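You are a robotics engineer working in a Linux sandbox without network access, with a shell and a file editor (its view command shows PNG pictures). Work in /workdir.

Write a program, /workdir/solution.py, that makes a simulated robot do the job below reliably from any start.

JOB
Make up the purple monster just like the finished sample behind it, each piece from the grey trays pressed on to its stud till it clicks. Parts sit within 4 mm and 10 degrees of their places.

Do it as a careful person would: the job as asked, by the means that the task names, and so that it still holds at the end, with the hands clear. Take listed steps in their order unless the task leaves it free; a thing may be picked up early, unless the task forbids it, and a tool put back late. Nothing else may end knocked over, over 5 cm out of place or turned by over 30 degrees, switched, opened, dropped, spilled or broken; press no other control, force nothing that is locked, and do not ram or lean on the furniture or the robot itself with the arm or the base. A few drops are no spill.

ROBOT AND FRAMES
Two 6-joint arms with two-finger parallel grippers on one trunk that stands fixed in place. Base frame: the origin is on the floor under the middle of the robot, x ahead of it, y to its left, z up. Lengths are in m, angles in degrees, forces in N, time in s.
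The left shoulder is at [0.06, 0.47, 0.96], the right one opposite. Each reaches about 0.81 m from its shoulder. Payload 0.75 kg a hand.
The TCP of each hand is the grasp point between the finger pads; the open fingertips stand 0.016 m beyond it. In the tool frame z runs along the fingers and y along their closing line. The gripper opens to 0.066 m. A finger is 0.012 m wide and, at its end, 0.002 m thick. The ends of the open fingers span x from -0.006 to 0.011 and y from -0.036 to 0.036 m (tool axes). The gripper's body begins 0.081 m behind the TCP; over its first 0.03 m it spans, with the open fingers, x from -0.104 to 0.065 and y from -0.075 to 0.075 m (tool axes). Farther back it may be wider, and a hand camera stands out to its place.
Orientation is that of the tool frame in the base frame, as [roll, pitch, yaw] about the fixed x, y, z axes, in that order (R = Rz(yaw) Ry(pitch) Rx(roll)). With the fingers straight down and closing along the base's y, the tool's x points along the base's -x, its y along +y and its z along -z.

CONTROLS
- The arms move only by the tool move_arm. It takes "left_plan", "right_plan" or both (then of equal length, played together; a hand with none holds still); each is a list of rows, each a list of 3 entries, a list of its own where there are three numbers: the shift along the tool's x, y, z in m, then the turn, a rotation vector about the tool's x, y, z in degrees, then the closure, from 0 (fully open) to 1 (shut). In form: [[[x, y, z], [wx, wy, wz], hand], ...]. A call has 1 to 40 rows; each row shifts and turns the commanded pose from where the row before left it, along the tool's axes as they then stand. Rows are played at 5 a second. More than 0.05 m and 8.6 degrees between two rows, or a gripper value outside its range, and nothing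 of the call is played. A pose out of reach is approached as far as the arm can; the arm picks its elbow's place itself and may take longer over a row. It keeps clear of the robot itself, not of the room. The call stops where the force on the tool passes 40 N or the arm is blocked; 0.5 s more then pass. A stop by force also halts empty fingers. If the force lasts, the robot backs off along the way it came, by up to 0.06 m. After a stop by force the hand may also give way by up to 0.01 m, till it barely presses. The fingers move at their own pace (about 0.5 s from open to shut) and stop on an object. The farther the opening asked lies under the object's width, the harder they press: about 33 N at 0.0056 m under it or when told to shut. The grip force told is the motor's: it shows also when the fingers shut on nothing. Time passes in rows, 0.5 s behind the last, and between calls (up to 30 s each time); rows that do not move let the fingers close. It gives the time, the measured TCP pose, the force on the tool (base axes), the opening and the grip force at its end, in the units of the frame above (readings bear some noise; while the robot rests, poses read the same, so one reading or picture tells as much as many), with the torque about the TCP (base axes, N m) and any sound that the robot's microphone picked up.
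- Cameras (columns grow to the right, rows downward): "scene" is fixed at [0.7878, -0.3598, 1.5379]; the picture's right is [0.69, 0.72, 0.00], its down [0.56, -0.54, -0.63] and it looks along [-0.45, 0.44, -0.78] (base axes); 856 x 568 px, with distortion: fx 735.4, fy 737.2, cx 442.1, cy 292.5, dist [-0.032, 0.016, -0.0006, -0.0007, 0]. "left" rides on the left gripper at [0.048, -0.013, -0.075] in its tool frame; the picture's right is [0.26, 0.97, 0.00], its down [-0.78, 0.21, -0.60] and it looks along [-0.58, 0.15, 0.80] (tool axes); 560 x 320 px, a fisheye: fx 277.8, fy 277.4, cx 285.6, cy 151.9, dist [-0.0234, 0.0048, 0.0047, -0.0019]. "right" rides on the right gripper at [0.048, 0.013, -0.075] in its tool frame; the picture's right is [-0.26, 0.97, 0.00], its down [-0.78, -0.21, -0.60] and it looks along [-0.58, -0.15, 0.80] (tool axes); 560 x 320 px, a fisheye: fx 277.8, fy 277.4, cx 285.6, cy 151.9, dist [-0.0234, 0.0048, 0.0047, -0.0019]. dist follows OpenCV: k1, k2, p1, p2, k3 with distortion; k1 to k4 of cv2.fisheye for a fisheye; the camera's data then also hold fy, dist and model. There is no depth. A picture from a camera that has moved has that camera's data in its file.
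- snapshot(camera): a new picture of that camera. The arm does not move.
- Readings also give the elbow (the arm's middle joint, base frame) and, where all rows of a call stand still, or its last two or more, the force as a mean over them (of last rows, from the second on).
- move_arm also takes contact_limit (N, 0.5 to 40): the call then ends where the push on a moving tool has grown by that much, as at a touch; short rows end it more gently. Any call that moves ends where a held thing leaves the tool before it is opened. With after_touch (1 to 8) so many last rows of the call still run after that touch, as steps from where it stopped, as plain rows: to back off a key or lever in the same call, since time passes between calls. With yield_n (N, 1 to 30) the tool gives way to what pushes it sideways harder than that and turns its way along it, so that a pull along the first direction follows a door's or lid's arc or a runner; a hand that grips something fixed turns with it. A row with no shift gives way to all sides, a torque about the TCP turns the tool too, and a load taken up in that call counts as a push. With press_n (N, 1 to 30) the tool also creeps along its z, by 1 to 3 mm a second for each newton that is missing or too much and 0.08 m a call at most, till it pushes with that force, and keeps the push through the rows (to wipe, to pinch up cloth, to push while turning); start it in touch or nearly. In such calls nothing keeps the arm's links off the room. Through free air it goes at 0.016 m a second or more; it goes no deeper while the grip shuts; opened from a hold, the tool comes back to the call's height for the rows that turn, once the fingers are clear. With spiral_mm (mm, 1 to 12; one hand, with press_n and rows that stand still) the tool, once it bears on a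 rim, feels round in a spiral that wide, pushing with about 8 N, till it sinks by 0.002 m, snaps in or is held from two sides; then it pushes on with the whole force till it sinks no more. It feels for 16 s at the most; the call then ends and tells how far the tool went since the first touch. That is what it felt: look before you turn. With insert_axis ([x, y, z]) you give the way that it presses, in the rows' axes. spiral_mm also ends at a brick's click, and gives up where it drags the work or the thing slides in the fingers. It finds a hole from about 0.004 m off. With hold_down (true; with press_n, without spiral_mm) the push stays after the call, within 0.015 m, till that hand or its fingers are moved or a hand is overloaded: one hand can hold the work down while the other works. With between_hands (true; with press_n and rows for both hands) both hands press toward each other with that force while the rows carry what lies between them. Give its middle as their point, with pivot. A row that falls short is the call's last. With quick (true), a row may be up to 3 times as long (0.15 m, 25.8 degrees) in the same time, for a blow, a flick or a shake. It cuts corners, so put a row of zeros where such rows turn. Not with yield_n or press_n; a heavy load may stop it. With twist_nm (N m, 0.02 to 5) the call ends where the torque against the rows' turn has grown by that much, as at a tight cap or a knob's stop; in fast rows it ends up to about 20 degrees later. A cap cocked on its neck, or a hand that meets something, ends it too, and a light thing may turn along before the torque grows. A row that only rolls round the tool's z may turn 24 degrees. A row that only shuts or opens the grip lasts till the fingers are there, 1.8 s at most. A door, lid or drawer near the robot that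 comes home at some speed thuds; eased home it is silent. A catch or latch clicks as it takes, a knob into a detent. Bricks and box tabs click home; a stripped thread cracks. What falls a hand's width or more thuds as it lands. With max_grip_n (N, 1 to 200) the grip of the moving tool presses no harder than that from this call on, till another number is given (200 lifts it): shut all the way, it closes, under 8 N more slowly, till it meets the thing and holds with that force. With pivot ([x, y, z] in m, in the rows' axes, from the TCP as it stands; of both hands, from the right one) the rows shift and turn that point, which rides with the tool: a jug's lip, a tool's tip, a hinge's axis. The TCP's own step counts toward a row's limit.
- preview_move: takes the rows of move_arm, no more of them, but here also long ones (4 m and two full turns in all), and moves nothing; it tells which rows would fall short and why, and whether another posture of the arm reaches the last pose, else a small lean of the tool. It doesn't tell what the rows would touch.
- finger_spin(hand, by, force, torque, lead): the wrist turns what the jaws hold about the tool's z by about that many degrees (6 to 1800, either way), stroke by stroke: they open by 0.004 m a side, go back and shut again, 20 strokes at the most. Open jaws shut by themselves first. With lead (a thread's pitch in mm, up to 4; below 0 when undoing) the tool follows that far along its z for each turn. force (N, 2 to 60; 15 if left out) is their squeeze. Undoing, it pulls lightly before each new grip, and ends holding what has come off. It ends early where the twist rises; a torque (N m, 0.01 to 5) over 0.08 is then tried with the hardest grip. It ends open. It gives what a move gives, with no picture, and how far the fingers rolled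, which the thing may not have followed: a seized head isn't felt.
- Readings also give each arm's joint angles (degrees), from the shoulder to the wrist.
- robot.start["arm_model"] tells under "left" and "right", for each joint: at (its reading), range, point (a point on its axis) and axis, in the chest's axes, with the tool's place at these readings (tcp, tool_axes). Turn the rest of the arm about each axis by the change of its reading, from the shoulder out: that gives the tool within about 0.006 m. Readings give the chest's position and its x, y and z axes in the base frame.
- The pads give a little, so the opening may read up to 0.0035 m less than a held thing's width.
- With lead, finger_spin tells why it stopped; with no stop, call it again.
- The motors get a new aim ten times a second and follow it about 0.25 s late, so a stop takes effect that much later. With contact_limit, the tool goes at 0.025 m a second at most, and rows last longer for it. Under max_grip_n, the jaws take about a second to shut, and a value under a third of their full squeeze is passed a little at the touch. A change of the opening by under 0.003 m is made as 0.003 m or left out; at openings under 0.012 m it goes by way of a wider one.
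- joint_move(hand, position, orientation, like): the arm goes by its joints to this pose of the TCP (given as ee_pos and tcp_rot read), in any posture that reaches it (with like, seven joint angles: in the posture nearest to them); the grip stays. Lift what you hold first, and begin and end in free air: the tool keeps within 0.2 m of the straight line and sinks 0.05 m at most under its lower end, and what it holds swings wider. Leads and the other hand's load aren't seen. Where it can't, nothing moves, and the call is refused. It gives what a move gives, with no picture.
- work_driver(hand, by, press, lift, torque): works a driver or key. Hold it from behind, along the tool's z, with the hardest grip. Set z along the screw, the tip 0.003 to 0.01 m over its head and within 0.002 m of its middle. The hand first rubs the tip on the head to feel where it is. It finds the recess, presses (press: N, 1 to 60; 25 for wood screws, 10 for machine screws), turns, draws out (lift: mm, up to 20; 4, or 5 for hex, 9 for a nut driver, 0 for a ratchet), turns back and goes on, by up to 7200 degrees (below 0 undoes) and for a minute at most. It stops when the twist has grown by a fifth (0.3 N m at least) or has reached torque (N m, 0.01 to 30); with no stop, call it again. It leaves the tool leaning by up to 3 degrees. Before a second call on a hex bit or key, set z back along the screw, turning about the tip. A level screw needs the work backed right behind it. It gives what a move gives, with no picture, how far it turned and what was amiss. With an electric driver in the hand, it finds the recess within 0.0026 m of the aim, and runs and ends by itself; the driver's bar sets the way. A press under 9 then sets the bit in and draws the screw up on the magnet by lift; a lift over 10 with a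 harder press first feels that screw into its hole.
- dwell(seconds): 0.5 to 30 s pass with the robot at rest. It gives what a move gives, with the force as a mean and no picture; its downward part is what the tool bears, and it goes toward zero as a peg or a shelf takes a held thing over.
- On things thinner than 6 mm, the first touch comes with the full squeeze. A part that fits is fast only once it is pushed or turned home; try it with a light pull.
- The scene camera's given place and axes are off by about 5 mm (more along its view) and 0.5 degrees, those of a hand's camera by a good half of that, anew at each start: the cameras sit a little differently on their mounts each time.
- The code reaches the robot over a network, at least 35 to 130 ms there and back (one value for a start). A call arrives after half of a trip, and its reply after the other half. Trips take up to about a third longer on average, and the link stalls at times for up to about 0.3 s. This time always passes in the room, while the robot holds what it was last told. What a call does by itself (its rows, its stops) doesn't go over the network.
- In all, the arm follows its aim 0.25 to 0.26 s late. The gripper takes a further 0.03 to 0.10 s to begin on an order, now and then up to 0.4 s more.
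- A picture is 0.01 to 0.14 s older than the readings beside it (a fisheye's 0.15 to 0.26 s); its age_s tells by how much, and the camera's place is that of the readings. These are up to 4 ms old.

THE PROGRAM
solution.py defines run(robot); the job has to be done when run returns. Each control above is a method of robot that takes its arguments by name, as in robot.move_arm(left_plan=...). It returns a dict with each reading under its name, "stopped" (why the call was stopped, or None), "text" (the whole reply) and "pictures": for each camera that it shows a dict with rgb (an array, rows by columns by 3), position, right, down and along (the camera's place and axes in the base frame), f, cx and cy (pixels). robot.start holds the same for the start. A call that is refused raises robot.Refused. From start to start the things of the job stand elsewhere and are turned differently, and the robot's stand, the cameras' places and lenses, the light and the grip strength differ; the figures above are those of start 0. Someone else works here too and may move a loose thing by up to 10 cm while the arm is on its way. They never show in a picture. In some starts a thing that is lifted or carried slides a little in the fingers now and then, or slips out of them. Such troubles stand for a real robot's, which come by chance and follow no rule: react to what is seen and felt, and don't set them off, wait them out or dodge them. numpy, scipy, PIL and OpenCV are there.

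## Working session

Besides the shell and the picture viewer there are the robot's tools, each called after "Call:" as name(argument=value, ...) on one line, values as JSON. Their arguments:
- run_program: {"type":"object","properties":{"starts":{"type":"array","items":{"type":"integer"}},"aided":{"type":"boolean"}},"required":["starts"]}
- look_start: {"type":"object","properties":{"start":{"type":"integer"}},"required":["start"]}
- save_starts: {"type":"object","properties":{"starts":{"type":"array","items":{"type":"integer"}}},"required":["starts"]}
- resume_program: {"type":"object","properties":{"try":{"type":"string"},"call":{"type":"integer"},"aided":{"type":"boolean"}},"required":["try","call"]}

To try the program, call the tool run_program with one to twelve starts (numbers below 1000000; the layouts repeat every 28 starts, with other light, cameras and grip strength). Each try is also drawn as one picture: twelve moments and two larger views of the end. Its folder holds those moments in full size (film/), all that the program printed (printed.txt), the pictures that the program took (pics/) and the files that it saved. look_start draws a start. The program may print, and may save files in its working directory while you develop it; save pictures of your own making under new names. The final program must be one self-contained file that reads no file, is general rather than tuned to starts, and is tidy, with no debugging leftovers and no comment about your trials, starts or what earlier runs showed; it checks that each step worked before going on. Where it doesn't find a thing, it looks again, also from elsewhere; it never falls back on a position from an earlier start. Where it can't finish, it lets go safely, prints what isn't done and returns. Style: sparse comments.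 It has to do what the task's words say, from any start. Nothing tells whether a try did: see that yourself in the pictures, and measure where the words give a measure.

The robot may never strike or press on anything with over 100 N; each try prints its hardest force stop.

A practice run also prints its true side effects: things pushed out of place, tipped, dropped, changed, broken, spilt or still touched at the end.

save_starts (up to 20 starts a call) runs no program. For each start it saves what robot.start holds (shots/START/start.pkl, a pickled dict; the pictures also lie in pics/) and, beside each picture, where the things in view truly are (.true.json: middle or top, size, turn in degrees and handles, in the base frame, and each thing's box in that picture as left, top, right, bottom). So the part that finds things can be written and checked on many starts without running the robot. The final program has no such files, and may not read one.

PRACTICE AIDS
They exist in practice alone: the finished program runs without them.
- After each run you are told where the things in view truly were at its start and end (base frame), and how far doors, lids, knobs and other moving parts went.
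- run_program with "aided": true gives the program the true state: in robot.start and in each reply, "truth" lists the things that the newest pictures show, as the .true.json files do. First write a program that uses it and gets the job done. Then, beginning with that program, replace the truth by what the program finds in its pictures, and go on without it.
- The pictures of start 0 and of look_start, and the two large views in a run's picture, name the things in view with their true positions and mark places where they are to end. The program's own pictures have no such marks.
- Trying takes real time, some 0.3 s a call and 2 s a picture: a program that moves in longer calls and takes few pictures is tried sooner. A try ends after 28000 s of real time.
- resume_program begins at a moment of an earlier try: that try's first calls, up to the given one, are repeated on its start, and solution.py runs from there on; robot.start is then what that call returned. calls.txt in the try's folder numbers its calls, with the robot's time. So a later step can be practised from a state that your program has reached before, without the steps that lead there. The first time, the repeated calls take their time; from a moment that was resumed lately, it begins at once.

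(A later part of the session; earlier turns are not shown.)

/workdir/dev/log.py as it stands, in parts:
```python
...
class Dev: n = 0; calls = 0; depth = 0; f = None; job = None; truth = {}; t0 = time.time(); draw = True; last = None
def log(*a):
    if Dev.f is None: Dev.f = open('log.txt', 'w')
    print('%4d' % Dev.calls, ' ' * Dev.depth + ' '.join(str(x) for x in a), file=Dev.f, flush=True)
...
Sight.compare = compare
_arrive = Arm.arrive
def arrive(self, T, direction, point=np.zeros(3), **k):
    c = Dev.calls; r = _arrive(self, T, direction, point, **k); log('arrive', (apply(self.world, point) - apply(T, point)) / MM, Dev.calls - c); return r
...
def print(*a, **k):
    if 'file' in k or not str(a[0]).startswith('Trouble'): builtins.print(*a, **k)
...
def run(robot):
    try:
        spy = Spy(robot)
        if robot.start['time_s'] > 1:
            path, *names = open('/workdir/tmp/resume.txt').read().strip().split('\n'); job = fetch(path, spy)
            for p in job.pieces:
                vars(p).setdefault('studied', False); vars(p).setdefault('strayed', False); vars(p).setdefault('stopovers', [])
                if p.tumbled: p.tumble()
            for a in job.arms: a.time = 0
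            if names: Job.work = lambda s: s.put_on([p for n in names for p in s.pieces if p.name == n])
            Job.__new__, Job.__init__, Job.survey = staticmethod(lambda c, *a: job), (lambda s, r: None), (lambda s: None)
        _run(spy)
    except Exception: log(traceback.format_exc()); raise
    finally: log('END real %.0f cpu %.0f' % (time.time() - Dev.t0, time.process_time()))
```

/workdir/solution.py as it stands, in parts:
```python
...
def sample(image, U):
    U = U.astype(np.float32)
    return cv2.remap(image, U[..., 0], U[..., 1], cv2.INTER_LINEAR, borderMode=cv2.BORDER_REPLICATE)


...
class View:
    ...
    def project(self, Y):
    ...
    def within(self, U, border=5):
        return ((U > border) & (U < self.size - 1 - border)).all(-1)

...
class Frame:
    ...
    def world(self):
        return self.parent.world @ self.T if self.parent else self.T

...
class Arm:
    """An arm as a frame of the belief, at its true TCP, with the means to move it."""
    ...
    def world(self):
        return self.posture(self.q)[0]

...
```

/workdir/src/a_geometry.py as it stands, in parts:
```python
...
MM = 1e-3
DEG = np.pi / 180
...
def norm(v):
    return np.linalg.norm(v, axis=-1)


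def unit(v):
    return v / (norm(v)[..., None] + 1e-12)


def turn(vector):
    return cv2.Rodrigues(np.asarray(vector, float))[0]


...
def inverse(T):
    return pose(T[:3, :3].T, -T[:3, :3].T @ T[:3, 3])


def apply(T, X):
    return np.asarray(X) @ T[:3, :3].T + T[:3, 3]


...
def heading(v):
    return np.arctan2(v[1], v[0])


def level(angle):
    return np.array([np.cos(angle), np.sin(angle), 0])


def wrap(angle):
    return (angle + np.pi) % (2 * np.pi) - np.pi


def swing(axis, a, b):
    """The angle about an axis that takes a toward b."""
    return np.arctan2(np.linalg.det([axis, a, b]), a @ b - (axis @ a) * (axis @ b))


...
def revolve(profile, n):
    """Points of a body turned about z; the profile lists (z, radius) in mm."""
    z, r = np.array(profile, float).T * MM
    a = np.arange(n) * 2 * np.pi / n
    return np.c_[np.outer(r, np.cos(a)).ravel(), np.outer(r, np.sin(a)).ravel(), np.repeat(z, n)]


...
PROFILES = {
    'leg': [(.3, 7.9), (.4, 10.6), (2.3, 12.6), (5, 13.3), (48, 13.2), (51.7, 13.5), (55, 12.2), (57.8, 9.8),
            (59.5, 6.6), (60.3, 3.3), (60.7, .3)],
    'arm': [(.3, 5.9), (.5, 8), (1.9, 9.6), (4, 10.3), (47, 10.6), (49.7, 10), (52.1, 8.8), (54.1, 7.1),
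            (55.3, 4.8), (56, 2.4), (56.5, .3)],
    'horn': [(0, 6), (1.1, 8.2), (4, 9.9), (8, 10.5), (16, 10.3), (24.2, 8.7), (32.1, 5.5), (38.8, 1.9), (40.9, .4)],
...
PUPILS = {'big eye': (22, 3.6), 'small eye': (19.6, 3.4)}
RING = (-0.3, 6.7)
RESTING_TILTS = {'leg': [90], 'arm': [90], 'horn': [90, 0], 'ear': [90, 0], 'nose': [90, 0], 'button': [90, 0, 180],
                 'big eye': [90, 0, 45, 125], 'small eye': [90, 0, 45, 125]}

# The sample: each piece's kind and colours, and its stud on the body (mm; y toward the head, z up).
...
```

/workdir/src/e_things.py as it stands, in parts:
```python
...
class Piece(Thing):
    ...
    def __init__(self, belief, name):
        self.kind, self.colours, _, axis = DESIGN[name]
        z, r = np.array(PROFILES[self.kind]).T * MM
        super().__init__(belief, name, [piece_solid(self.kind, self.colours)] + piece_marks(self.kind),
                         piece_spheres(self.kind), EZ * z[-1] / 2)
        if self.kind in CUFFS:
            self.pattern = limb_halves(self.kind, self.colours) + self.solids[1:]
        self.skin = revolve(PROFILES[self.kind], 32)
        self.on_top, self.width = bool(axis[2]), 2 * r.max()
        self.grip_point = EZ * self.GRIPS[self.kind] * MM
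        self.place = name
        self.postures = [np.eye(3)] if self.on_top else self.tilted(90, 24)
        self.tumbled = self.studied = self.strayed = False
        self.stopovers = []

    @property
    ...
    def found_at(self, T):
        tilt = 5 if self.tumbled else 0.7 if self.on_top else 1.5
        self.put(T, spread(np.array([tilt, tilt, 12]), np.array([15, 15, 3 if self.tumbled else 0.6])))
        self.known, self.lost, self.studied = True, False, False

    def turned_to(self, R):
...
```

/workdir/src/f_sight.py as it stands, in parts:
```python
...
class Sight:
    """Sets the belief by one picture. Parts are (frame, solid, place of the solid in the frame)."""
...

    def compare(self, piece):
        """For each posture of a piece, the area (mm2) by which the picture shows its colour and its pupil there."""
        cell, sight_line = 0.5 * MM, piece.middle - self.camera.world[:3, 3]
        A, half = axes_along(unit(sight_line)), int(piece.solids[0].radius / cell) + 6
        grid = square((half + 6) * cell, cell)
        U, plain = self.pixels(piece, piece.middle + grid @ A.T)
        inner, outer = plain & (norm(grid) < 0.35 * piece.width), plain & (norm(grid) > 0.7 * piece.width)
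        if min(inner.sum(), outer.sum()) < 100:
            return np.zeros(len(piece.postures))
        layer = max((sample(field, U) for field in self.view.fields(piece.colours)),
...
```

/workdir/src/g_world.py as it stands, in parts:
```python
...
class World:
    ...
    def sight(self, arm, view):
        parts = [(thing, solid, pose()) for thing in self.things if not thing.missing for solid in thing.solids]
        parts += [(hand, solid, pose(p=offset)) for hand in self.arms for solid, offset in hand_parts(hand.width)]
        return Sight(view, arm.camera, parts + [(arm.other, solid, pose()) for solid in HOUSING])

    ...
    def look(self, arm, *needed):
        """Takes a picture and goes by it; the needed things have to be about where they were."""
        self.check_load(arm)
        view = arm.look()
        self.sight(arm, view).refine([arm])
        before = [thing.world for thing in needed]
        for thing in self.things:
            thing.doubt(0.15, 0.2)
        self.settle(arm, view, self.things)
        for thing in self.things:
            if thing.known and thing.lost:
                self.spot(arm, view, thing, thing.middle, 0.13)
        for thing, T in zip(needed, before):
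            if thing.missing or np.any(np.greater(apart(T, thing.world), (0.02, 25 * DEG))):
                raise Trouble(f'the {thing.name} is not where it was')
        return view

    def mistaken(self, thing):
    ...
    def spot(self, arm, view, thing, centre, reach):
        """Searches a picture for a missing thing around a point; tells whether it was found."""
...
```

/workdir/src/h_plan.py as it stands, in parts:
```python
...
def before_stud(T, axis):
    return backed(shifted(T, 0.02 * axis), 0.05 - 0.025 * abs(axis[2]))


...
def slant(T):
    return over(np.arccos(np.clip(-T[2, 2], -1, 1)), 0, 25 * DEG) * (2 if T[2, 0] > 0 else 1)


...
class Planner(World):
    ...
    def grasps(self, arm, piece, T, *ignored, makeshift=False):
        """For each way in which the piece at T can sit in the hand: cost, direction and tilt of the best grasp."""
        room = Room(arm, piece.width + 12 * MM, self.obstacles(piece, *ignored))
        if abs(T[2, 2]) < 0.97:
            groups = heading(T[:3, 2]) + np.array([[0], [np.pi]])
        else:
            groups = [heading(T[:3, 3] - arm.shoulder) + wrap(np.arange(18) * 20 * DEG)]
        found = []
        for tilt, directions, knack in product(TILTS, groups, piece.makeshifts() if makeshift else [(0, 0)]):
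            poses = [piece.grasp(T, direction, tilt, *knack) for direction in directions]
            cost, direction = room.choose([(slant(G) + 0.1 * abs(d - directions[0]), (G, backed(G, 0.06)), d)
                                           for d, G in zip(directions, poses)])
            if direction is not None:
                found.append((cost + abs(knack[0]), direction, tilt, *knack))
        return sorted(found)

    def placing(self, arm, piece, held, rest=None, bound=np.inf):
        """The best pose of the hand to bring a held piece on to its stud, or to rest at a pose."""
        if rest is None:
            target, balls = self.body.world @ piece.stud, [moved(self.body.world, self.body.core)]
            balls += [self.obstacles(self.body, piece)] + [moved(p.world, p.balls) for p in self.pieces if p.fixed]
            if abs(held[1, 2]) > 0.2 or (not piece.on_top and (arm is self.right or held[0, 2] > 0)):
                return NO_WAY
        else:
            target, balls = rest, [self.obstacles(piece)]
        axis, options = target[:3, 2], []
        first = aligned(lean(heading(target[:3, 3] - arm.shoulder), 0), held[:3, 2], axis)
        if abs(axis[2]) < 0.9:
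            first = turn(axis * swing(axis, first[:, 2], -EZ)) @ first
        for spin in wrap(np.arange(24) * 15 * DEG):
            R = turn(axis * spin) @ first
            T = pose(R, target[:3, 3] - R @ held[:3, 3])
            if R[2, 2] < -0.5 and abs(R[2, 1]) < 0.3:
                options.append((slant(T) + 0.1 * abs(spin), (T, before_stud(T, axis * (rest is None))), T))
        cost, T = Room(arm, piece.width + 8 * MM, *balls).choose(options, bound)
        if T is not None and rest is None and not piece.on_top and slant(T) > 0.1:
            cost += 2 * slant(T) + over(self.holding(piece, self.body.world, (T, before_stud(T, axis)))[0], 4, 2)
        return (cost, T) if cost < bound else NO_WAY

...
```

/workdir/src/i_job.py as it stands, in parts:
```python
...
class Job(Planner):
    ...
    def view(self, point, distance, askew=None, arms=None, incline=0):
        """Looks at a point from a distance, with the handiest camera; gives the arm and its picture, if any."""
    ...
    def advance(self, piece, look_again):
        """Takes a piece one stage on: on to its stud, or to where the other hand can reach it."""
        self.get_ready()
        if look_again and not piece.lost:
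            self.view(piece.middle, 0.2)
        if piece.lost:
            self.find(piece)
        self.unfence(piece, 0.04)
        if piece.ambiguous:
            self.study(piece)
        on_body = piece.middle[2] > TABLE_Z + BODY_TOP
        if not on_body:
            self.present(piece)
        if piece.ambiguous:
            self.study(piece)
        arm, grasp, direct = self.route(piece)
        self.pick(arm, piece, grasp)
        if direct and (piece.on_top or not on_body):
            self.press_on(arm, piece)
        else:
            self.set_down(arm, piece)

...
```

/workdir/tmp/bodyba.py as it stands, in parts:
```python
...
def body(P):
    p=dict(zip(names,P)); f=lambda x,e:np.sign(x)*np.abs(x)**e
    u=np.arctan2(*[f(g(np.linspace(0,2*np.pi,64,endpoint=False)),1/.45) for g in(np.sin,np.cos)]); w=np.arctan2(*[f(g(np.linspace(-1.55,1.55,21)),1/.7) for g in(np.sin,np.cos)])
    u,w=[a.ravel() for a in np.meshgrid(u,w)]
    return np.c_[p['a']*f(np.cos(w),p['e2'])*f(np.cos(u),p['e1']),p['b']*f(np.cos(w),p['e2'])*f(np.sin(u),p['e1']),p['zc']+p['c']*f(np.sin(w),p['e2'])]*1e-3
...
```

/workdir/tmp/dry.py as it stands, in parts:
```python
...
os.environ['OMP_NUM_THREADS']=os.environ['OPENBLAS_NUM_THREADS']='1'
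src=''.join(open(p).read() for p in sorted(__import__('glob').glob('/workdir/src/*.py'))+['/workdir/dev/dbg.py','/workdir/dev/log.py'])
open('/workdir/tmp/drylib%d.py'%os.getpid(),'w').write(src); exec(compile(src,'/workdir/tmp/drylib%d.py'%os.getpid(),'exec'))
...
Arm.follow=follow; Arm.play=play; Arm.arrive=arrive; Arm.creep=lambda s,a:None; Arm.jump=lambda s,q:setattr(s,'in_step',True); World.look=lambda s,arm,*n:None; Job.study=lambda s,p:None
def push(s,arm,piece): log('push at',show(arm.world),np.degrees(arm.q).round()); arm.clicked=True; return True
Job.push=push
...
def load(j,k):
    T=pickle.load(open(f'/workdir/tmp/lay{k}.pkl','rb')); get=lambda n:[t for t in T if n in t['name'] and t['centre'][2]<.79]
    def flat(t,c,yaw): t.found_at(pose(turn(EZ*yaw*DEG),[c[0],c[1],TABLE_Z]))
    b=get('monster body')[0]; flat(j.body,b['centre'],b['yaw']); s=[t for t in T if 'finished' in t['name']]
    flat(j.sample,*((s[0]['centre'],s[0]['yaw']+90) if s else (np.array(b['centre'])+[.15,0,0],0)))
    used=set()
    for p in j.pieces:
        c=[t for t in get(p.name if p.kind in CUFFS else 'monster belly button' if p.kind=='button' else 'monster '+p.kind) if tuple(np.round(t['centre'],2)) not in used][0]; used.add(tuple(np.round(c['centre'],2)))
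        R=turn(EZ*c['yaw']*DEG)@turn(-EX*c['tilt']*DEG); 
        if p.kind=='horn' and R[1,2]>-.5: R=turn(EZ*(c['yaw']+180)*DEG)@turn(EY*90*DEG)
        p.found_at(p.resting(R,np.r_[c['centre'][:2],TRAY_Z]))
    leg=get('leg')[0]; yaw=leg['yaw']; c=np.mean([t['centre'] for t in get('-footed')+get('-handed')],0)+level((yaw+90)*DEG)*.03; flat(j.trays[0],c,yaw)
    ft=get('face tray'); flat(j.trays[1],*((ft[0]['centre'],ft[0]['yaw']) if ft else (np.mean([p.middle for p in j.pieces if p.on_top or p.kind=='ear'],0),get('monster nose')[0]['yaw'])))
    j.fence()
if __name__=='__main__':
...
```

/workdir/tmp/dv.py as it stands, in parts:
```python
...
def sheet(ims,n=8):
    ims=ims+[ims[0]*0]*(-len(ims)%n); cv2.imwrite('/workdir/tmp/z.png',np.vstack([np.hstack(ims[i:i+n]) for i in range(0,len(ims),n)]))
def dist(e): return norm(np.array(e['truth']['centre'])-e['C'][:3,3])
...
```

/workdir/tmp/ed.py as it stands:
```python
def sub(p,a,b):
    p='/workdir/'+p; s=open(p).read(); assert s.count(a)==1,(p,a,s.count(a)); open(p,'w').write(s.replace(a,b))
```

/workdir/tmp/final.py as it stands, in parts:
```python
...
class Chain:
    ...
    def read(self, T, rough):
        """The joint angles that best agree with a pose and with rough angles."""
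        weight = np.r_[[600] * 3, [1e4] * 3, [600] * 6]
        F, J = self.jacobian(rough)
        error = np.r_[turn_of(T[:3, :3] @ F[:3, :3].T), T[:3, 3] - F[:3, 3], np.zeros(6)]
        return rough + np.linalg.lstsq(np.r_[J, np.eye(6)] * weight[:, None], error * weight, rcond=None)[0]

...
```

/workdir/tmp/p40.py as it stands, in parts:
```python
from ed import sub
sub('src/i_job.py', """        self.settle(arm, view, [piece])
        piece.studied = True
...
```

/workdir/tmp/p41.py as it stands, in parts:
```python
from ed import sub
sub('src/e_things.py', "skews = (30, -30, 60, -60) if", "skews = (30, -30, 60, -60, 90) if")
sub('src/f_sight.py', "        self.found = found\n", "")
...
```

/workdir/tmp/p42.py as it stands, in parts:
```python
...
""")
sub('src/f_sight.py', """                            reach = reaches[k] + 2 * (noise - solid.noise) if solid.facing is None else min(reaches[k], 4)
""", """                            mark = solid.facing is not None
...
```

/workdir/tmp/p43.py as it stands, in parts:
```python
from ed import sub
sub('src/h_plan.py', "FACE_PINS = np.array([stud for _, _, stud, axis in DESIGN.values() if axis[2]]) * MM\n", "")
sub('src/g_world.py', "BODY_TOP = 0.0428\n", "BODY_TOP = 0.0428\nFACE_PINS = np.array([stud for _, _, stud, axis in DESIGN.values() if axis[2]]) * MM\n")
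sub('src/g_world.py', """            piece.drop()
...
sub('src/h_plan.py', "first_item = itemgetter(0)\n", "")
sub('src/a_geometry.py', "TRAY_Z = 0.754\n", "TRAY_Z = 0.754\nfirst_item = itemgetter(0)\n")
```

Call:
run_program(starts=[31,35,40,42], aided=true)

```text
start 31: the program ran to its end; ended at 1763 s after 815 calls; force stops 0; side effects: none; picture: runs/030_start31/film.png
truly, at the start (base frame, m): monster body middle [0.381, 0.173, 0.771], turned 61.0 degrees; monster big eye middle [0.335, -0.155, 0.766], turned -93.0 degrees; monster nose middle [0.337, -0.1, 0.762], turned -93.0 degrees; monster small eye middle [0.262, 0.019, 0.765], turned -93.0 degrees; monster belly button middle [0.26, -0.036, 0.76], turned -93.0 degrees; monster horn middle [0.38, 0.579, 0.765], turned 80.0 degrees; monster ear middle [0.342, 0.015, 0.766], turned -93.0 degrees; monster yellow-handed arm middle [0.286, 0.453, 0.764], turned -96.0 degrees; monster red-footed leg middle [0.304, 0.617, 0.767], turned -96.0 degrees; monster small eye middle [0.257, -0.091, 0.765], turned -93.0 degrees; monster belly button middle [0.255, -0.146, 0.76], turned -93.0 degrees; monster horn middle [0.371, 0.484, 0.765], turned 80.0 degrees; monster ear middle [0.34, -0.045, 0.766], turned -93.0 degrees; monster red-handed arm middle [0.296, 0.563, 0.764], turned -96.0 degrees; monster yellow-footed leg middle [0.293, 0.508, 0.767], turned -96.0 degrees; finished sample middle [0.557, 0.208, 0.887], turned -91.0 degrees
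truly, at the end (base frame, m): monster body middle [0.338, 0.187, 0.771], turned 166.0 degrees; monster big eye middle [0.328, 0.147, 0.808], turned -81.0 degrees; monster nose middle [0.337, 0.181, 0.804], turned -76.0 degrees; monster small eye middle [0.298, 0.166, 0.807], turned -139.0 degrees; monster belly button middle [0.367, 0.223, 0.801], turned -155.0 degrees; monster horn middle [0.292, 0.103, 0.771], turned -14.0 degrees; monster ear middle [0.259, 0.169, 0.771], turned 76.0 degrees; monster yellow-handed arm middle [0.427, 0.181, 0.771], turned -104.0 degrees; monster red-footed leg middle [0.387, 0.28, 0.771], turned -14.0 degrees; monster small eye middle [0.364, 0.149, 0.807], turned 74.0 degrees; monster belly button middle [0.33, 0.232, 0.801], turned -4.0 degrees; monster horn middle [0.34, 0.091, 0.771], turned -14.0 degrees; monster ear middle [0.399, 0.134, 0.771], turned 76.0 degrees; monster red-handed arm middle [0.257, 0.223, 0.771], turned 76.0 degrees; monster yellow-footed leg middle [0.338, 0.292, 0.771], turned -14.0 degrees; limb tray middle [0.323, 0.53, 0.755], turned -96.0 degrees
truly, parts that move: row counter button slides from 0 (shut) to 4 (open) mm: -0 at the start, -0 to -0 on the way, -0 at the end
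All pieces are on.

start 35: the program ran to its end; ended at 2071 s after 949 calls; force stops 0; side effects: none; picture: runs/030_start35/film.png
truly, at the start (base frame, m): monster body middle [0.552, 0.253, 0.771], turned -21.0 degrees; monster big eye middle [0.527, -0.126, 0.766], turned -90.0 degrees; monster nose middle [0.527, -0.071, 0.762], turned -90.0 degrees; monster small eye middle [0.448, 0.044, 0.765], turned -90.0 degrees; monster belly button middle [0.448, -0.011, 0.76], turned -90.0 degrees; monster horn middle [0.531, 0.616, 0.765], turned 79.0 degrees; monster ear middle [0.528, 0.044, 0.766], turned -90.0 degrees; monster yellow-handed arm middle [0.432, 0.493, 0.764], turned -98.0 degrees; monster red-footed leg middle [0.456, 0.656, 0.767], turned -98.0 degrees; monster small eye middle [0.447, -0.066, 0.765], turned -90.0 degrees; monster belly button middle [0.447, -0.121, 0.76], turned -90.0 degrees; monster horn middle [0.518, 0.522, 0.765], turned 79.0 degrees; monster ear middle [0.527, -0.016, 0.766], turned -90.0 degrees; monster red-handed arm middle [0.447, 0.602, 0.764], turned -98.0 degrees; monster yellow-footed leg middle [0.441, 0.547, 0.767], turned -98.0 degrees; face tray middle [0.487, -0.041, 0.755], turned -90.0 degrees
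truly, at the end (base frame, m): monster body middle [0.433, 0.204, 0.771], turned 150.0 degrees; monster big eye middle [0.413, 0.169, 0.808], turned -114.0 degrees; monster nose middle [0.43, 0.199, 0.804], turned -71.0 degrees; monster small eye middle [0.448, 0.162, 0.807], turned 52.0 degrees; monster belly button middle [0.471, 0.232, 0.801], turned -72.0 degrees; monster horn middle [0.366, 0.137, 0.771], turned -30.0 degrees; monster ear middle [0.353, 0.209, 0.771], turned 60.0 degrees; monster yellow-handed arm middle [0.518, 0.175, 0.771], turned -120.0 degrees; monster red-footed leg middle [0.506, 0.281, 0.771], turned -30.0 degrees; monster small eye middle [0.389, 0.195, 0.807], turned -123.0 degrees; monster belly button middle [0.438, 0.25, 0.801], turned -69.0 degrees; monster horn middle [0.409, 0.112, 0.771], turned -30.0 degrees; monster ear middle [0.478, 0.137, 0.771], turned -120.0 degrees; monster red-handed arm middle [0.365, 0.262, 0.771], turned 60.0 degrees; monster yellow-footed leg middle [0.462, 0.306, 0.771], turned -30.0 degrees; limb tray middle [0.473, 0.568, 0.755], turned -98.0 degrees
truly, parts that move: row counter button slides from 0 (shut) to 4 (open) mm: -0 at the start, -0 to -0 on the way, -0 at the end
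All pieces are on.

start 40: the program ran to its end; ended at 1583 s after 806 calls; force stops 0; side effects: none; picture: runs/030_start40/film.png
truly, at the start (base frame, m): monster body middle [0.494, 0.3, 0.771], turned -83.0 degrees; monster big eye middle [0.522, -0.126, 0.766], turned -95.0 degrees; monster nose middle [0.527, -0.071, 0.762], turned -95.0 degrees; monster small eye middle [0.458, 0.05, 0.765], turned -95.0 degrees; monster belly button middle [0.453, -0.004, 0.76], turned -95.0 degrees; monster horn middle [0.569, 0.61, 0.765], turned 81.0 degrees; monster ear middle [0.537, 0.043, 0.766], turned -95.0 degrees; monster yellow-handed arm middle [0.476, 0.484, 0.764], turned -95.0 degrees; monster red-footed leg middle [0.493, 0.648, 0.767], turned -95.0 degrees; monster small eye middle [0.448, -0.059, 0.765], turned -95.0 degrees; monster belly button middle [0.443, -0.114, 0.76], turned -95.0 degrees; monster horn middle [0.561, 0.516, 0.765], turned 81.0 degrees; monster ear middle [0.532, -0.017, 0.766], turned -95.0 degrees; monster red-handed arm middle [0.486, 0.594, 0.764], turned -95.0 degrees; monster yellow-footed leg middle [0.483, 0.539, 0.767], turned -95.0 degrees; face tray middle [0.49, -0.038, 0.755], turned -95.0 degrees
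truly, at the end (base frame, m): monster body middle [0.458, 0.2, 0.771], turned 137.0 degrees; monster big eye middle [0.43, 0.17, 0.808], turned -27.0 degrees; monster nose middle [0.454, 0.196, 0.804], turned -76.0 degrees; monster small eye middle [0.412, 0.201, 0.807], turned -84.0 degrees; monster belly button middle [0.5, 0.218, 0.801], turned -75.0 degrees; monster horn middle [0.377, 0.149, 0.771], turned 137.0 degrees; monster ear middle [0.38, 0.223, 0.771], turned 47.0 degrees; monster yellow-handed arm middle [0.533, 0.152, 0.771], turned -133.0 degrees; monster red-footed leg middle [0.546, 0.258, 0.771], turned -43.0 degrees; monster small eye middle [0.462, 0.155, 0.807], turned -19.0 degrees; monster belly button middle [0.472, 0.244, 0.801], turned -71.0 degrees; monster horn middle [0.413, 0.115, 0.771], turned 137.0 degrees; monster ear middle [0.486, 0.125, 0.771], turned -133.0 degrees; monster red-handed arm middle [0.404, 0.272, 0.771], turned 47.0 degrees; monster yellow-footed leg middle [0.509, 0.292, 0.771], turned -43.0 degrees; limb tray middle [0.513, 0.561, 0.755], turned -95.0 degrees
All pieces are on.

start 42: the program ran to its end; ended at 1874 s after 892 calls; force stops 0; side effects: none; picture: runs/030_start42/film.png
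truly, at the start (base frame, m): monster body middle [0.585, 0.194, 0.771], turned -5.0 degrees; monster big eye middle [0.473, -0.251, 0.766], turned -88.0 degrees; monster nose middle [0.471, -0.196, 0.762], turned -88.0 degrees; monster small eye middle [0.387, -0.084, 0.765], turned -88.0 degrees; monster belly button middle [0.389, -0.139, 0.76], turned -88.0 degrees; monster horn middle [0.512, 0.57, 0.765], turned 96.0 degrees; monster ear middle [0.467, -0.081, 0.766], turned -88.0 degrees; monster yellow-handed arm middle [0.454, 0.424, 0.764], turned -80.0 degrees; monster red-footed leg middle [0.428, 0.587, 0.767], turned -80.0 degrees; monster small eye middle [0.391, -0.194, 0.765], turned -88.0 degrees; monster belly button middle [0.393, -0.249, 0.76], turned -88.0 degrees; monster horn middle [0.528, 0.476, 0.765], turned 96.0 degrees; monster ear middle [0.469, -0.141, 0.766], turned -88.0 degrees; monster red-handed arm middle [0.436, 0.532, 0.764], turned -80.0 degrees; monster yellow-footed leg middle [0.447, 0.478, 0.767], turned -80.0 degrees; face tray middle [0.43, -0.167, 0.755], turned -88.0 degrees
truly, at the end (base frame, m): monster body middle [0.439, 0.103, 0.771], turned 160.0 degrees; monster big eye middle [0.425, 0.065, 0.808], turned -95.0 degrees; monster nose middle [0.437, 0.098, 0.804], turned -156.0 degrees; monster small eye middle [0.397, 0.086, 0.807], turned -79.0 degrees; monster belly button middle [0.471, 0.136, 0.801], turned -52.0 degrees; monster horn middle [0.384, 0.025, 0.771], turned 160.0 degrees; monster ear middle [0.358, 0.094, 0.771], turned 70.0 degrees; monster yellow-handed arm middle [0.527, 0.089, 0.771], turned -110.0 degrees; monster red-footed leg middle [0.497, 0.191, 0.771], turned -20.0 degrees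; monster small eye middle [0.461, 0.064, 0.807], turned 52.0 degrees; monster belly button middle [0.435, 0.149, 0.801], turned -57.0 degrees; monster horn middle [0.431, 0.008, 0.771], turned -20.0 degrees; monster ear middle [0.495, 0.045, 0.771], turned 70.0 degrees; monster red-handed arm middle [0.361, 0.148, 0.771], turned 70.0 degrees; monster yellow-footed leg middle [0.449, 0.208, 0.771], turned -20.0 degrees; limb tray middle [0.47, 0.507, 0.755], turned -80.0 degrees
truly, parts that move: knitting mill crank turns from 0 (shut) to 360 (open) degrees: 0 at the start, 0 to 0 on the way, 0 at the end
All pieces are on.
```

```bash
cd /workdir; for s in 31 35 40 42; do echo == $s; grep -n "TROUBLE\|DROP\|STOPPED\|Traceback\|shed" runs/030_start$s/log.txt | grep -v "held thing left" | cut -c1-110 | awk '{k=$0; sub(/^[0-9]+: *[0-9]+ +/,"",k); if (k!=p) print; p=k}' | tail -14; done
```

```text
== 31
554: 569    pushed [0.25 0.09 0.37] F [-2.   0.8 11.3] [ 1.   0.  -0.1] snap
595: 611    pushed [-0.63  0.02  3.85] F [-0.9  0.5  3.6] [0.7 0.4 0.5] 
596: 612    pushed [-0.31 -0.13  0.53] F [-2.8  2.1  5.9] [ 1.4 -0.4 -1.1] 
597: 613    pushed [-0.45 -0.05  0.24] F [-1.3  1.2 11.4] [ 0.2 -0.8 -0.4] 
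598: 614    pushed [-0.33  0.11 -0.54] F [-0.1  0.1 12.7] [ 0.6 -0.7 -0.2] snap
614: 629   DROP first small eye <377 95 855 h-33 t17>
765: 772    pushed [ 0.38 -0.55  2.72] F [-0.1 -0.7  1.7] [-0.6 -0.5 -0.1] 
766: 773    pushed [ 0.36 -0.8   0.63] F [0.  0.2 8.1] [-0.6 -1.5  0.8] 
767: 774    pushed [-0.11 -0.58  0.44] F [-0.6 -1.3  9.8] [0.2 0.1 0.2] 
768: 775    pushed [ 0.23 -0.42 -0.47] F [ 0.8 -1.1 12.4] [0.4 0.3 0.2] snap
798: 801    pushed [-0.28 -0.09  4.32] F [ 0.4 -0.7  1.8] [-0.3 -0.3  0.5] 
799: 802    pushed [ 0.21 -0.99  1.31] F [-1.   1.2  6.2] [ 0.4  0.1 -0.1] 
800: 803    pushed [ 0.04 -0.9   1.  ] F [-2.5  2.4 11.8] [-0.1 -0.1 -0.8] 
801: 804    pushed [ 0.55 -0.77  0.01] F [-0.5  0.9 12.2] [-0.2 -0.6  0.4] snap
== 35
689: 673    pushed [ 0.38 -0.27  1.75] F [-0.7  0.   6.8] [ 0.1 -0.2  0.2] 
690: 674    pushed [ 0.59 -0.16  0.52] F [-1.5  0.7 10.5] [ 1.   0.1 -0.2] snap
732: 722    pushed [ 0.55 -0.3   2.79] F [-1.2  1.4  1.3] [1.1 0.5 0.1] 
733: 723    pushed [ 0.7  -0.42  0.8 ] F [-3.1  2.5  6.5] [-0.3  0.6  1. ] 
734: 724    pushed [ 0.52 -0.35  0.52] F [-0.6  2.  10.7] [-0.1  0.6  0.1] 
735: 725    pushed [ 0.6  -0.34 -0.29] F [-1.6  1.1 11.8] [ 0.1 -0.3 -0.6] snap
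753: 742   DROP first small eye <461 116 844 h-41 t0>
934: 900    pushed [-0.14 -0.12  2.23] F [ 1.3 -1.2  1.6] [ 0.2  0.8 -0.1] 
935: 901    pushed [-0.3  -0.27  1.84] F [ 2.5 -1.6  9.3] [-1.1 -0.6  0. ] 
936: 902    pushed [-0.56 -0.29  1.84] F [-0.8  0.  12.2] [0.4 0.3 0.9] 
937: 903    pushed [-0.14 -0.16  0.84] F [-6.1  4.6 15.6] [ 0.  -1.5  0.2] snap
971: 936    pushed [0.37 0.07 2.41] F [-1.2  1.1  2.5] [ 0.3  0.4 -0.2] 
972: 937    pushed [ 0.03 -0.13  1.  ] F [-1.2  0.8  6.9] [0.4 0.5 0.2] 
973: 938    pushed [-0.03 -0.52  0.09] F [-1.   1.6  9.7] [ 0.9 -0.1  0.1] snap
== 40
628: 662    pushed [0.62 0.22 1.86] F [-1.   0.1  6.8] [-0.2 -0.5 -0.4] 
629: 663    pushed [0.34 0.13 1.48] F [-2.3  1.9 10.6] [ 0.3 -0.4 -0.5] 
630: 664    pushed [0.23 0.43 0.4 ] F [-0.5  1.3 13.9] [ 0.7 -0.2 -1.4] snap
666: 709    pushed [ 0.71 -0.55  2.89] F [0.2 0.1 0.4] [1.2 1.  0.2] 
667: 710    pushed [ 0.88 -0.49  1.22] F [-1.5  0.5  6. ] [ 1.4  0.  -0.2] 
668: 711    pushed [ 0.71 -0.6   0.71] F [-3.3  2.  10.8] [ 0.1  0.6 -0.9] 
669: 712    pushed [ 0.68 -0.99  0.01] F [ 0.2  0.1 10.8] [1.  0.  0.3] snap
686: 729   DROP first small eye <474 78 847 h-44 t20>
725: 761    pushed [-0.05  0.23  2.54] F [-0.9  0.6  2.1] [ 1.  -0.4  0.8] 
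726: 762    pushed [ 0.21 -0.05  0.07] F [-2.8  1.5  4.7] [ 1.  -0.2  0.4] 
727: 763    pushed [ 0.26  0.32 -1.13] F [-5.   2.7 11. ] [ 0.3 -0.7  0.3] snap
758: 793    pushed [-0.67  0.35  4.83] F [ 1.1 -0.8  2.4] [ 0.  -0.3  0.7] 
759: 794    pushed [0.2  0.42 1.82] F [1.2 0.4 6.8] [-0.5 -0.6  0.5] 
760: 795    pushed [-0.28  0.32  0.73] F [-2.5  2.6  9.1] [ 1.   0.6 -0.3] snap
== 42
778: 749    pushed [-1.1  -1.88  5.8 ] F [-3.8 -5.7  2.6] [ 0.2  0.5 -0.3] 
779: 750    pushed [-0.64 -1.92  4.61] F [0.2 0.3 8. ] [-0.2 -0.1 -0.2] 
780: 751    pushed [ 0.19 -0.86 -0.28] F [-3.  -5.   6.8] [-0.4 -0.4  0.9] snap
797: 765   DROP first small eye <450 -41 822 h51 t12>
837: 795   TROUBLE the first small eye sits badly in the hand
877: 840    pushed [-0.07 -1.09  5.72] F [ 0.2 -0.5  1.8] [-0.1 -0.5 -0.1] 
878: 841    pushed [-0.02 -0.16  1.49] F [-1.2 -2.2  5.3] [ 1.3 -0.2  0.2] 
879: 842    pushed [-0.25 -0.65  1.21] F [-0.7 -0.9  9.7] [1.5 0.3 0.5] 
880: 843    pushed [-0.32 -0.77  0.99] F [ 1.5  0.4 11.8] [ 0.3 -0.5 -0.5] 
881: 844    pushed [-0.52 -0.3   0.2 ] F [-5.2 -4.1 15.5] [-0.2 -0.2 -0.5] snap
914: 878    pushed [0.56 0.22 3.32] F [-1.1  1.6  1.8] [ 0.6 -0.2 -0.6] 
915: 879    pushed [0.8  0.39 0.82] F [-0.3  0.9  5.1] [0.4 0.8 0.1] 
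916: 880    pushed [ 0.75  0.42 -0.01] F [-1.3  1.6  8.6] [ 0.2 -0.2 -0.5] 
917: 881    pushed [ 0.93  0.51 -0.91] F [-0.7 -0.1 14. ] [0.1 0.9 0.1] snap
```

```bash
cd /workdir; ls start0/pics shots/0 shots/0/pics; python - <<'EOF'
import json,glob
f=glob.glob('/workdir/shots/0/pics/*scene*.true.json')[0]
d=json.load(open(f)); d=d if isinstance(d,list) else d.get('things',d)
for t in d:
    if 'button' in t['name'] or 'finished' in t['name'] or 'body' in t['name']: print(t)
EOF
```

```text
shots/0:
pics
start.pkl

shots/0/pics:
000_left.json
000_left.png
000_left.true.json
000_right.json
000_right.png
000_right.true.json
000_scene.json
000_scene.png
000_scene.true.json

start0/pics:
000_left.json
000_left.png
000_right.json
000_right.png
000_scene.json
000_scene.png
{'name': 'monster body', 'centre': [0.533, 0.247, 0.771], 'size': [0.115, 0.14, 0.042], 'yaw': 7.0, 'tilt': 0, 'foot_top_z': [0.75, 0.792], 'box': [579, 247, 702, 357]}
{'name': 'monster belly button', 'centre': [0.407, -0.081, 0.76], 'size': [0.019, 0.019, 0.012], 'yaw': -88.0, 'tilt': 0, 'foot_top_z': [0.754, 0.766], 'box': [389, 385, 405, 404]}
{'name': 'monster belly button', 'centre': [0.411, -0.191, 0.76], 'size': [0.019, 0.019, 0.012], 'yaw': -88.0, 'tilt': 0, 'foot_top_z': [0.754, 0.766], 'box': [320, 443, 339, 462]}
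```

View /workdir/runs/030_start40/film.png

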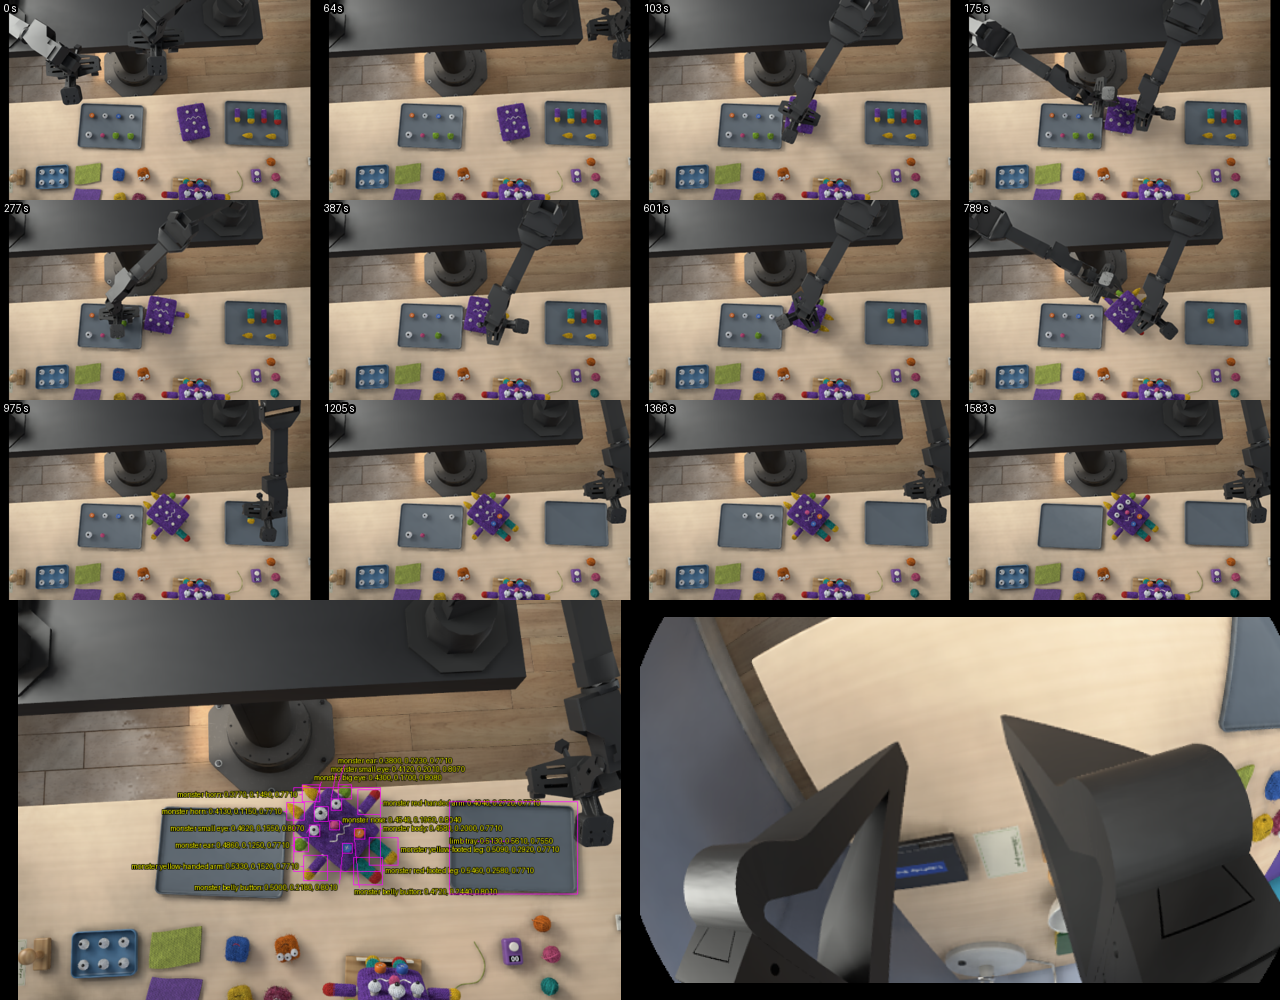

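```bash
cd /workdir && cat > tmp/sb.py <<'EOF'
import sys,os,glob,pickle,json
os.chdir('/workdir/tmp')
import cv2,numpy as np
src=''.join(open(p).read() for p in sorted(glob.glob('/workdir/src/*.py'))); exec(src)
tiles=[]
for run in sys.argv[1:]:
    best=[]
    for f in sorted(glob.glob(f'/workdir/runs/{run}/pics/*.png'))[::2]:
        if 'scene' in f: continue
        im=cv2.imread(f); hsv=cv2.cvtColor(im.astype(np.float32)/255,cv2.COLOR_BGR2HSV)
        b=((abs(hsv[...,0]-221)<12)&(hsv[...,1]>.48)&(hsv[...,2]>.2)).astype(np.uint8); o=((abs(hsv[...,0]-20)<8)&(hsv[...,1]>.65)&(hsv[...,2]>.3)).astype(np.uint8)
        j=json.load(open(f[:-4]+'.json')); al=np.array(j['along'])
        if al[0]<.6: continue
        n,l,st,c=cv2.connectedComponentsWithStats(b); n2,l2,st2,c2=cv2.connectedComponentsWithStats(o)
        for i in range(1,n):
            for k in range(1,n2):
                d=np.linalg.norm(c[i]-c2[k]); s=np.sqrt(st[i,4])
                if 90<st[i,4]<900 and .6<st2[k,4]/st[i,4]<1.6 and 1.8*s<d<2.9*s and c[i][1]>200 and c[i][1]<300 and .75<st[i,2]/st[i,3]<1.35: best.append((st[i,4]*(al[0]>.8),f,(c[i]+c2[k])/2,d))
    best.sort(key=lambda x:-x[0])
    for a,f,c,d in best[:2]:
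        im=cv2.imread(f); t=cv2.getRectSubPix(im,(int(3.2*d),int(2.4*d)),tuple(c))[::-1,::-1]; t=cv2.resize(t,(280,210),interpolation=cv2.INTER_CUBIC); cv2.putText(t,run[-7:]+' '+os.path.basename(f)[:4],(2,14),0,.5,(255,255,0),1); tiles.append(t)
while len(tiles)%4: tiles.append(tiles[0]*0)
cv2.imwrite('/workdir/tmp/z.png',np.vstack([np.hstack(tiles[i:i+4]) for i in range(0,len(tiles),4)]))
EOF
python tmp/sb.py 030_start31 030_start35 030_start40 030_start42 027_start41 027_start43
```

```text
(no output)
```

View /workdir/tmp/z.png

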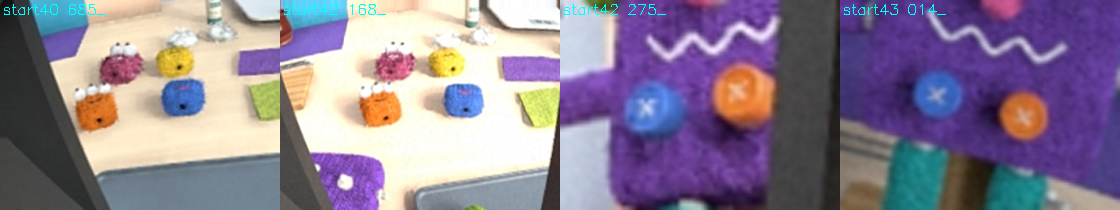

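```bash
cd /workdir && cp -r src old/src7 && cd tmp && cat > p44.py <<'EOF'
from ed import sub
sub('src/a_geometry.py', "RING = (-0.3, 6.7)\n", "RING = (-0.3, 6.7)\n# The stitched cross of a button stands like an x on the body.\nCROSS = 45 * DEG\n")
sub('src/e_things.py', """        self.stopovers = []
""", """        self.stopovers, self.cross = [], None
""")
sub('src/e_things.py', """        self.known, self.lost, self.studied = True, False, False
""", """        self.known, self.lost, self.studied, self.cross = True, False, False, None
""")
sub('src/f_sight.py', """    def compare(self, piece):
""", """    def stitches(self, button):
        \"\"\"The angle of a button's cross about its axis; None if the picture does not show it clearly.\"\"\"
        X = revolve([(PROFILES['button'][-1][0], r) for r in (2, 2.7, 3.4, 4.1)], 48).reshape(4, 48, 3)
        T = inverse(self.camera.world) @ button.world
        U = self.view.project(apply(T, X))
        if norm(T[:3, 3]) < 0.26 and unit(T[:3, 3]) @ T[:3, 2] < -0.5 and self.view.within(U).all():
            waves = np.fft.rfft(1 - sample(self.view.hsv[1], U).mean(0)) / 48
            if abs(waves[4]) > max(0.02, 0.8 * np.abs(waves[[1, 2, 3, 5]]).max()):
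                return -np.angle(waves[4]) / 4
        return None

    def compare(self, piece):
""")
sub('src/g_world.py', """                self.spot(arm, view, thing, thing.middle, 0.13)
""", """                self.spot(arm, view, thing, thing.middle, 0.13)
        for piece in self.pieces:
            if piece.kind == 'button' and not piece.missing:
                cross = self.sight(arm, view).stitches(piece)
                piece.cross = piece.cross if cross is None else cross
""")
sub('src/h_plan.py', """        else:
            groups = [heading(T[:3, 3] - arm.shoulder) + wrap(np.arange(18) * 20 * DEG)]
""", """        elif piece.cross is None:
            groups = [heading(T[:3, 3] - arm.shoulder) + wrap(np.arange(18) * 20 * DEG)]
        else:
            groups = heading(T[:3, 3] - arm.shoulder) + wrap(np.arange(-3, 21).reshape(4, 6).T * 15 * DEG)
""")
sub('src/h_plan.py', """        for spin in wrap(np.arange(24) * 15 * DEG):
""", """        crossed = rest is None and piece.cross is not None
        if crossed:
            twist = swing(axis, first @ held[:3, :3] @ level(piece.cross), target[:3, :3] @ level(CROSS))
            first = turn(axis * wrap(4 * twist) / 4) @ first
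        for k, spin in enumerate(wrap(np.arange(24) * 15 * DEG)):
""")
sub('src/h_plan.py', """                options.append((slant(T) + 0.1 * abs(spin), (T, before_stud(T, axis * (rest is None))), T))
""", """                cost = slant(T) + 0.1 * abs(spin) + 15 * (crossed and k % 6 > 0)
                options.append((cost, (T, before_stud(T, axis * (rest is None))), T))
""")
sub('src/i_job.py', """        if look_again and not piece.lost:
""", """        if (look_again or piece.kind == 'button') and not piece.lost:
""")
sub('dev/log.py', "vars(p).setdefault('stopovers', [])", "vars(p).setdefault('stopovers', []); vars(p).setdefault('cross', None)")
sub('dev/log.py', "_arrive = Arm.arrive\n", """_stitches = Sight.stitches
def stitches(self, b):
    r = _stitches(self, b); T = inverse(self.camera.world) @ b.world
    if norm(T[:3, 3]) < .26 and (r is not None or b.parent):
        a = None if r is None else heading(b.world[:3, :3] @ level(r)) - CROSS; f = lambda x: round(float(wrap(4 * x) / 4 / DEG))
        log('  cross', b.name, 'd%.0f' % (norm(T[:3, 3]) / MM), 'held' if isinstance(b.parent, Arm) else 'on' if b.fixed else 'loose', *([] if r is None else ['world', f(a), 'body', f(a - heading(Dev.job.body.world[:3, 0]))]))
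    return r
Sight.stitches = stitches
_arrive = Arm.arrive
""")
EOF
python p44.py; cd ..; python build.py solution.py dev/dbg.py dev/log.py; grep -n "advance blue\|advance orange\|advance nose" runs/030_start42/log.txt | head -5; sed -i 's/^    j.fence()$/    j.fence()\n    for p in j.pieces: p.cross=CROSS if p.kind=="button" else None/' tmp/dry.py; sed -i "s/^def push(s,arm,piece): log('push at',show(arm.world),np.degrees(arm.q).round());/def push(s,arm,piece): log('push at',show(arm.world),np.degrees(arm.q).round(),'' if piece.cross is None else 'CROSS %.0f'%(wrap(4*(heading(piece.world[:3,0])-heading(s.body.world[:3,0])))\/4\/DEG));/" tmp/dry.py; cd tmp; (timeout 500 python dry2.py $(seq 300 309) > d3a.txt 2>&1 &) ; timeout 500 python dry2.py $(seq 310 319) > d3b.txt 2>&1; sleep 30; cat d3a.txt d3b.txt | tr '\n' ';'; grep -h CROSS dry30?.txt dry31?.txt | awk '{print $8,$9,$NF}' | tr '\n' ';'
```

```text
576: 567 advance blue button False
610: 590 advance orange button False
631: 609 advance orange button False
656: 634 advance nose False
678: 654 advance nose True
300  d4 r5 45s ;301  d5 r4 43s ;302  d4 r5 39s ;303  d4 r2 30s ;304  d4 r1 27s ;305  d5 r8 43s ;306  d5 r5 35s ;307  d4 r3 31s ;308  d4 r4 34s ;309  d8 r4 38s {'no hand can take the red-handed arm': 3};310  d5 r4 44s ;311  d4 r1 29s ;312  d4 r5 43s ;313  d7 r8 48s ;314  d4 r4 43s ;315  d5 r5 32s ;316  d6 r4 50s ;317  d4 r4 31s ;318  d4 r3 34s ;319  d6 r8 37s ;t10> [ -0;t10> [ -0;t30> [65. 0;t30> [69. 0;t0> [ -0;t0> [ -0;t15> [ 0;t0> [ 0;t20> [ 0;t30> [68. -0;t10> [ -0;t10> [ -0;t20> [ 0;t20> [ 0;t10> [ -0;t10> [ -0;t20> [ -0;t20> [ -0;t0> [28. 0;t20> [ 0;t20> [ -0;t0> [ 0;t20> [ -0;t0> [ -0;t10> [ 0;t0> [ -0;t10> [37. 0;t10> [37. 0;t20> [ -0;t10> [ 0;t10> [ -0;t10> [ -0;t20> [ -0;t10> [ -0;t20> [ -0;t20> [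 -0;t0> [ -0;t0> [ 0;t30> [ 0;t20> [ -0;
```

```bash
cd /workdir && printf '/workdir/runs/030_start42/state0567.pkl\nblue button\norange button\n' > tmp/resume.txt
```

```text
(no output)
```

Call:
resume_program(try="030_start42", call=567, aided=true)

```text
start 42: the program ran to its end; ended at 1368 s after 84 calls; force stops 0; side effects: none; picture: runs/031_start42/film.png
truly, at the start (base frame, m): monster body middle [0.585, 0.194, 0.771], turned -5.0 degrees; monster big eye middle [0.473, -0.251, 0.766], turned -88.0 degrees; monster nose middle [0.471, -0.196, 0.762], turned -88.0 degrees; monster small eye middle [0.387, -0.084, 0.765], turned -88.0 degrees; monster belly button middle [0.389, -0.139, 0.76], turned -88.0 degrees; monster horn middle [0.512, 0.57, 0.765], turned 96.0 degrees; monster ear middle [0.467, -0.081, 0.766], turned -88.0 degrees; monster yellow-handed arm middle [0.454, 0.424, 0.764], turned -80.0 degrees; monster red-footed leg middle [0.428, 0.587, 0.767], turned -80.0 degrees; monster small eye middle [0.391, -0.194, 0.765], turned -88.0 degrees; monster belly button middle [0.393, -0.249, 0.76], turned -88.0 degrees; monster horn middle [0.528, 0.476, 0.765], turned 96.0 degrees; monster ear middle [0.469, -0.141, 0.766], turned -88.0 degrees; monster red-handed arm middle [0.436, 0.532, 0.764], turned -80.0 degrees; monster yellow-footed leg middle [0.447, 0.478, 0.767], turned -80.0 degrees; face tray middle [0.43, -0.167, 0.755], turned -88.0 degrees
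truly, at the end (base frame, m): monster body middle [0.437, 0.102, 0.771], turned 161.0 degrees; monster big eye middle [0.473, -0.251, 0.766], turned -88.0 degrees; monster nose middle [0.471, -0.196, 0.762], turned -88.0 degrees; monster small eye middle [0.387, -0.084, 0.765], turned -88.0 degrees; monster belly button middle [0.469, 0.135, 0.801], turned -108.0 degrees; monster horn middle [0.384, 0.022, 0.771], turned 161.0 degrees; monster ear middle [0.357, 0.091, 0.771], turned 71.0 degrees; monster yellow-handed arm middle [0.525, 0.089, 0.771], turned -109.0 degrees; monster red-footed leg middle [0.494, 0.191, 0.771], turned -19.0 degrees; monster small eye middle [0.391, -0.194, 0.765], turned -88.0 degrees; monster belly button middle [0.433, 0.148, 0.801], turned -21.0 degrees; monster horn middle [0.431, 0.006, 0.771], turned -19.0 degrees; monster ear middle [0.494, 0.044, 0.771], turned 71.0 degrees; monster red-handed arm middle [0.359, 0.145, 0.771], turned 71.0 degrees; monster yellow-footed leg middle [0.446, 0.207, 0.771], turned -19.0 degrees; limb tray middle [0.47, 0.507, 0.755], turned -80.0 degrees
truly, parts that move: knitting mill crank turns from 0 (shut) to 360 (open) degrees: 0 at the start, 0 to 0 on the way, 0 at the end
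Not done: nose, big eye, first small eye, second small eye
```

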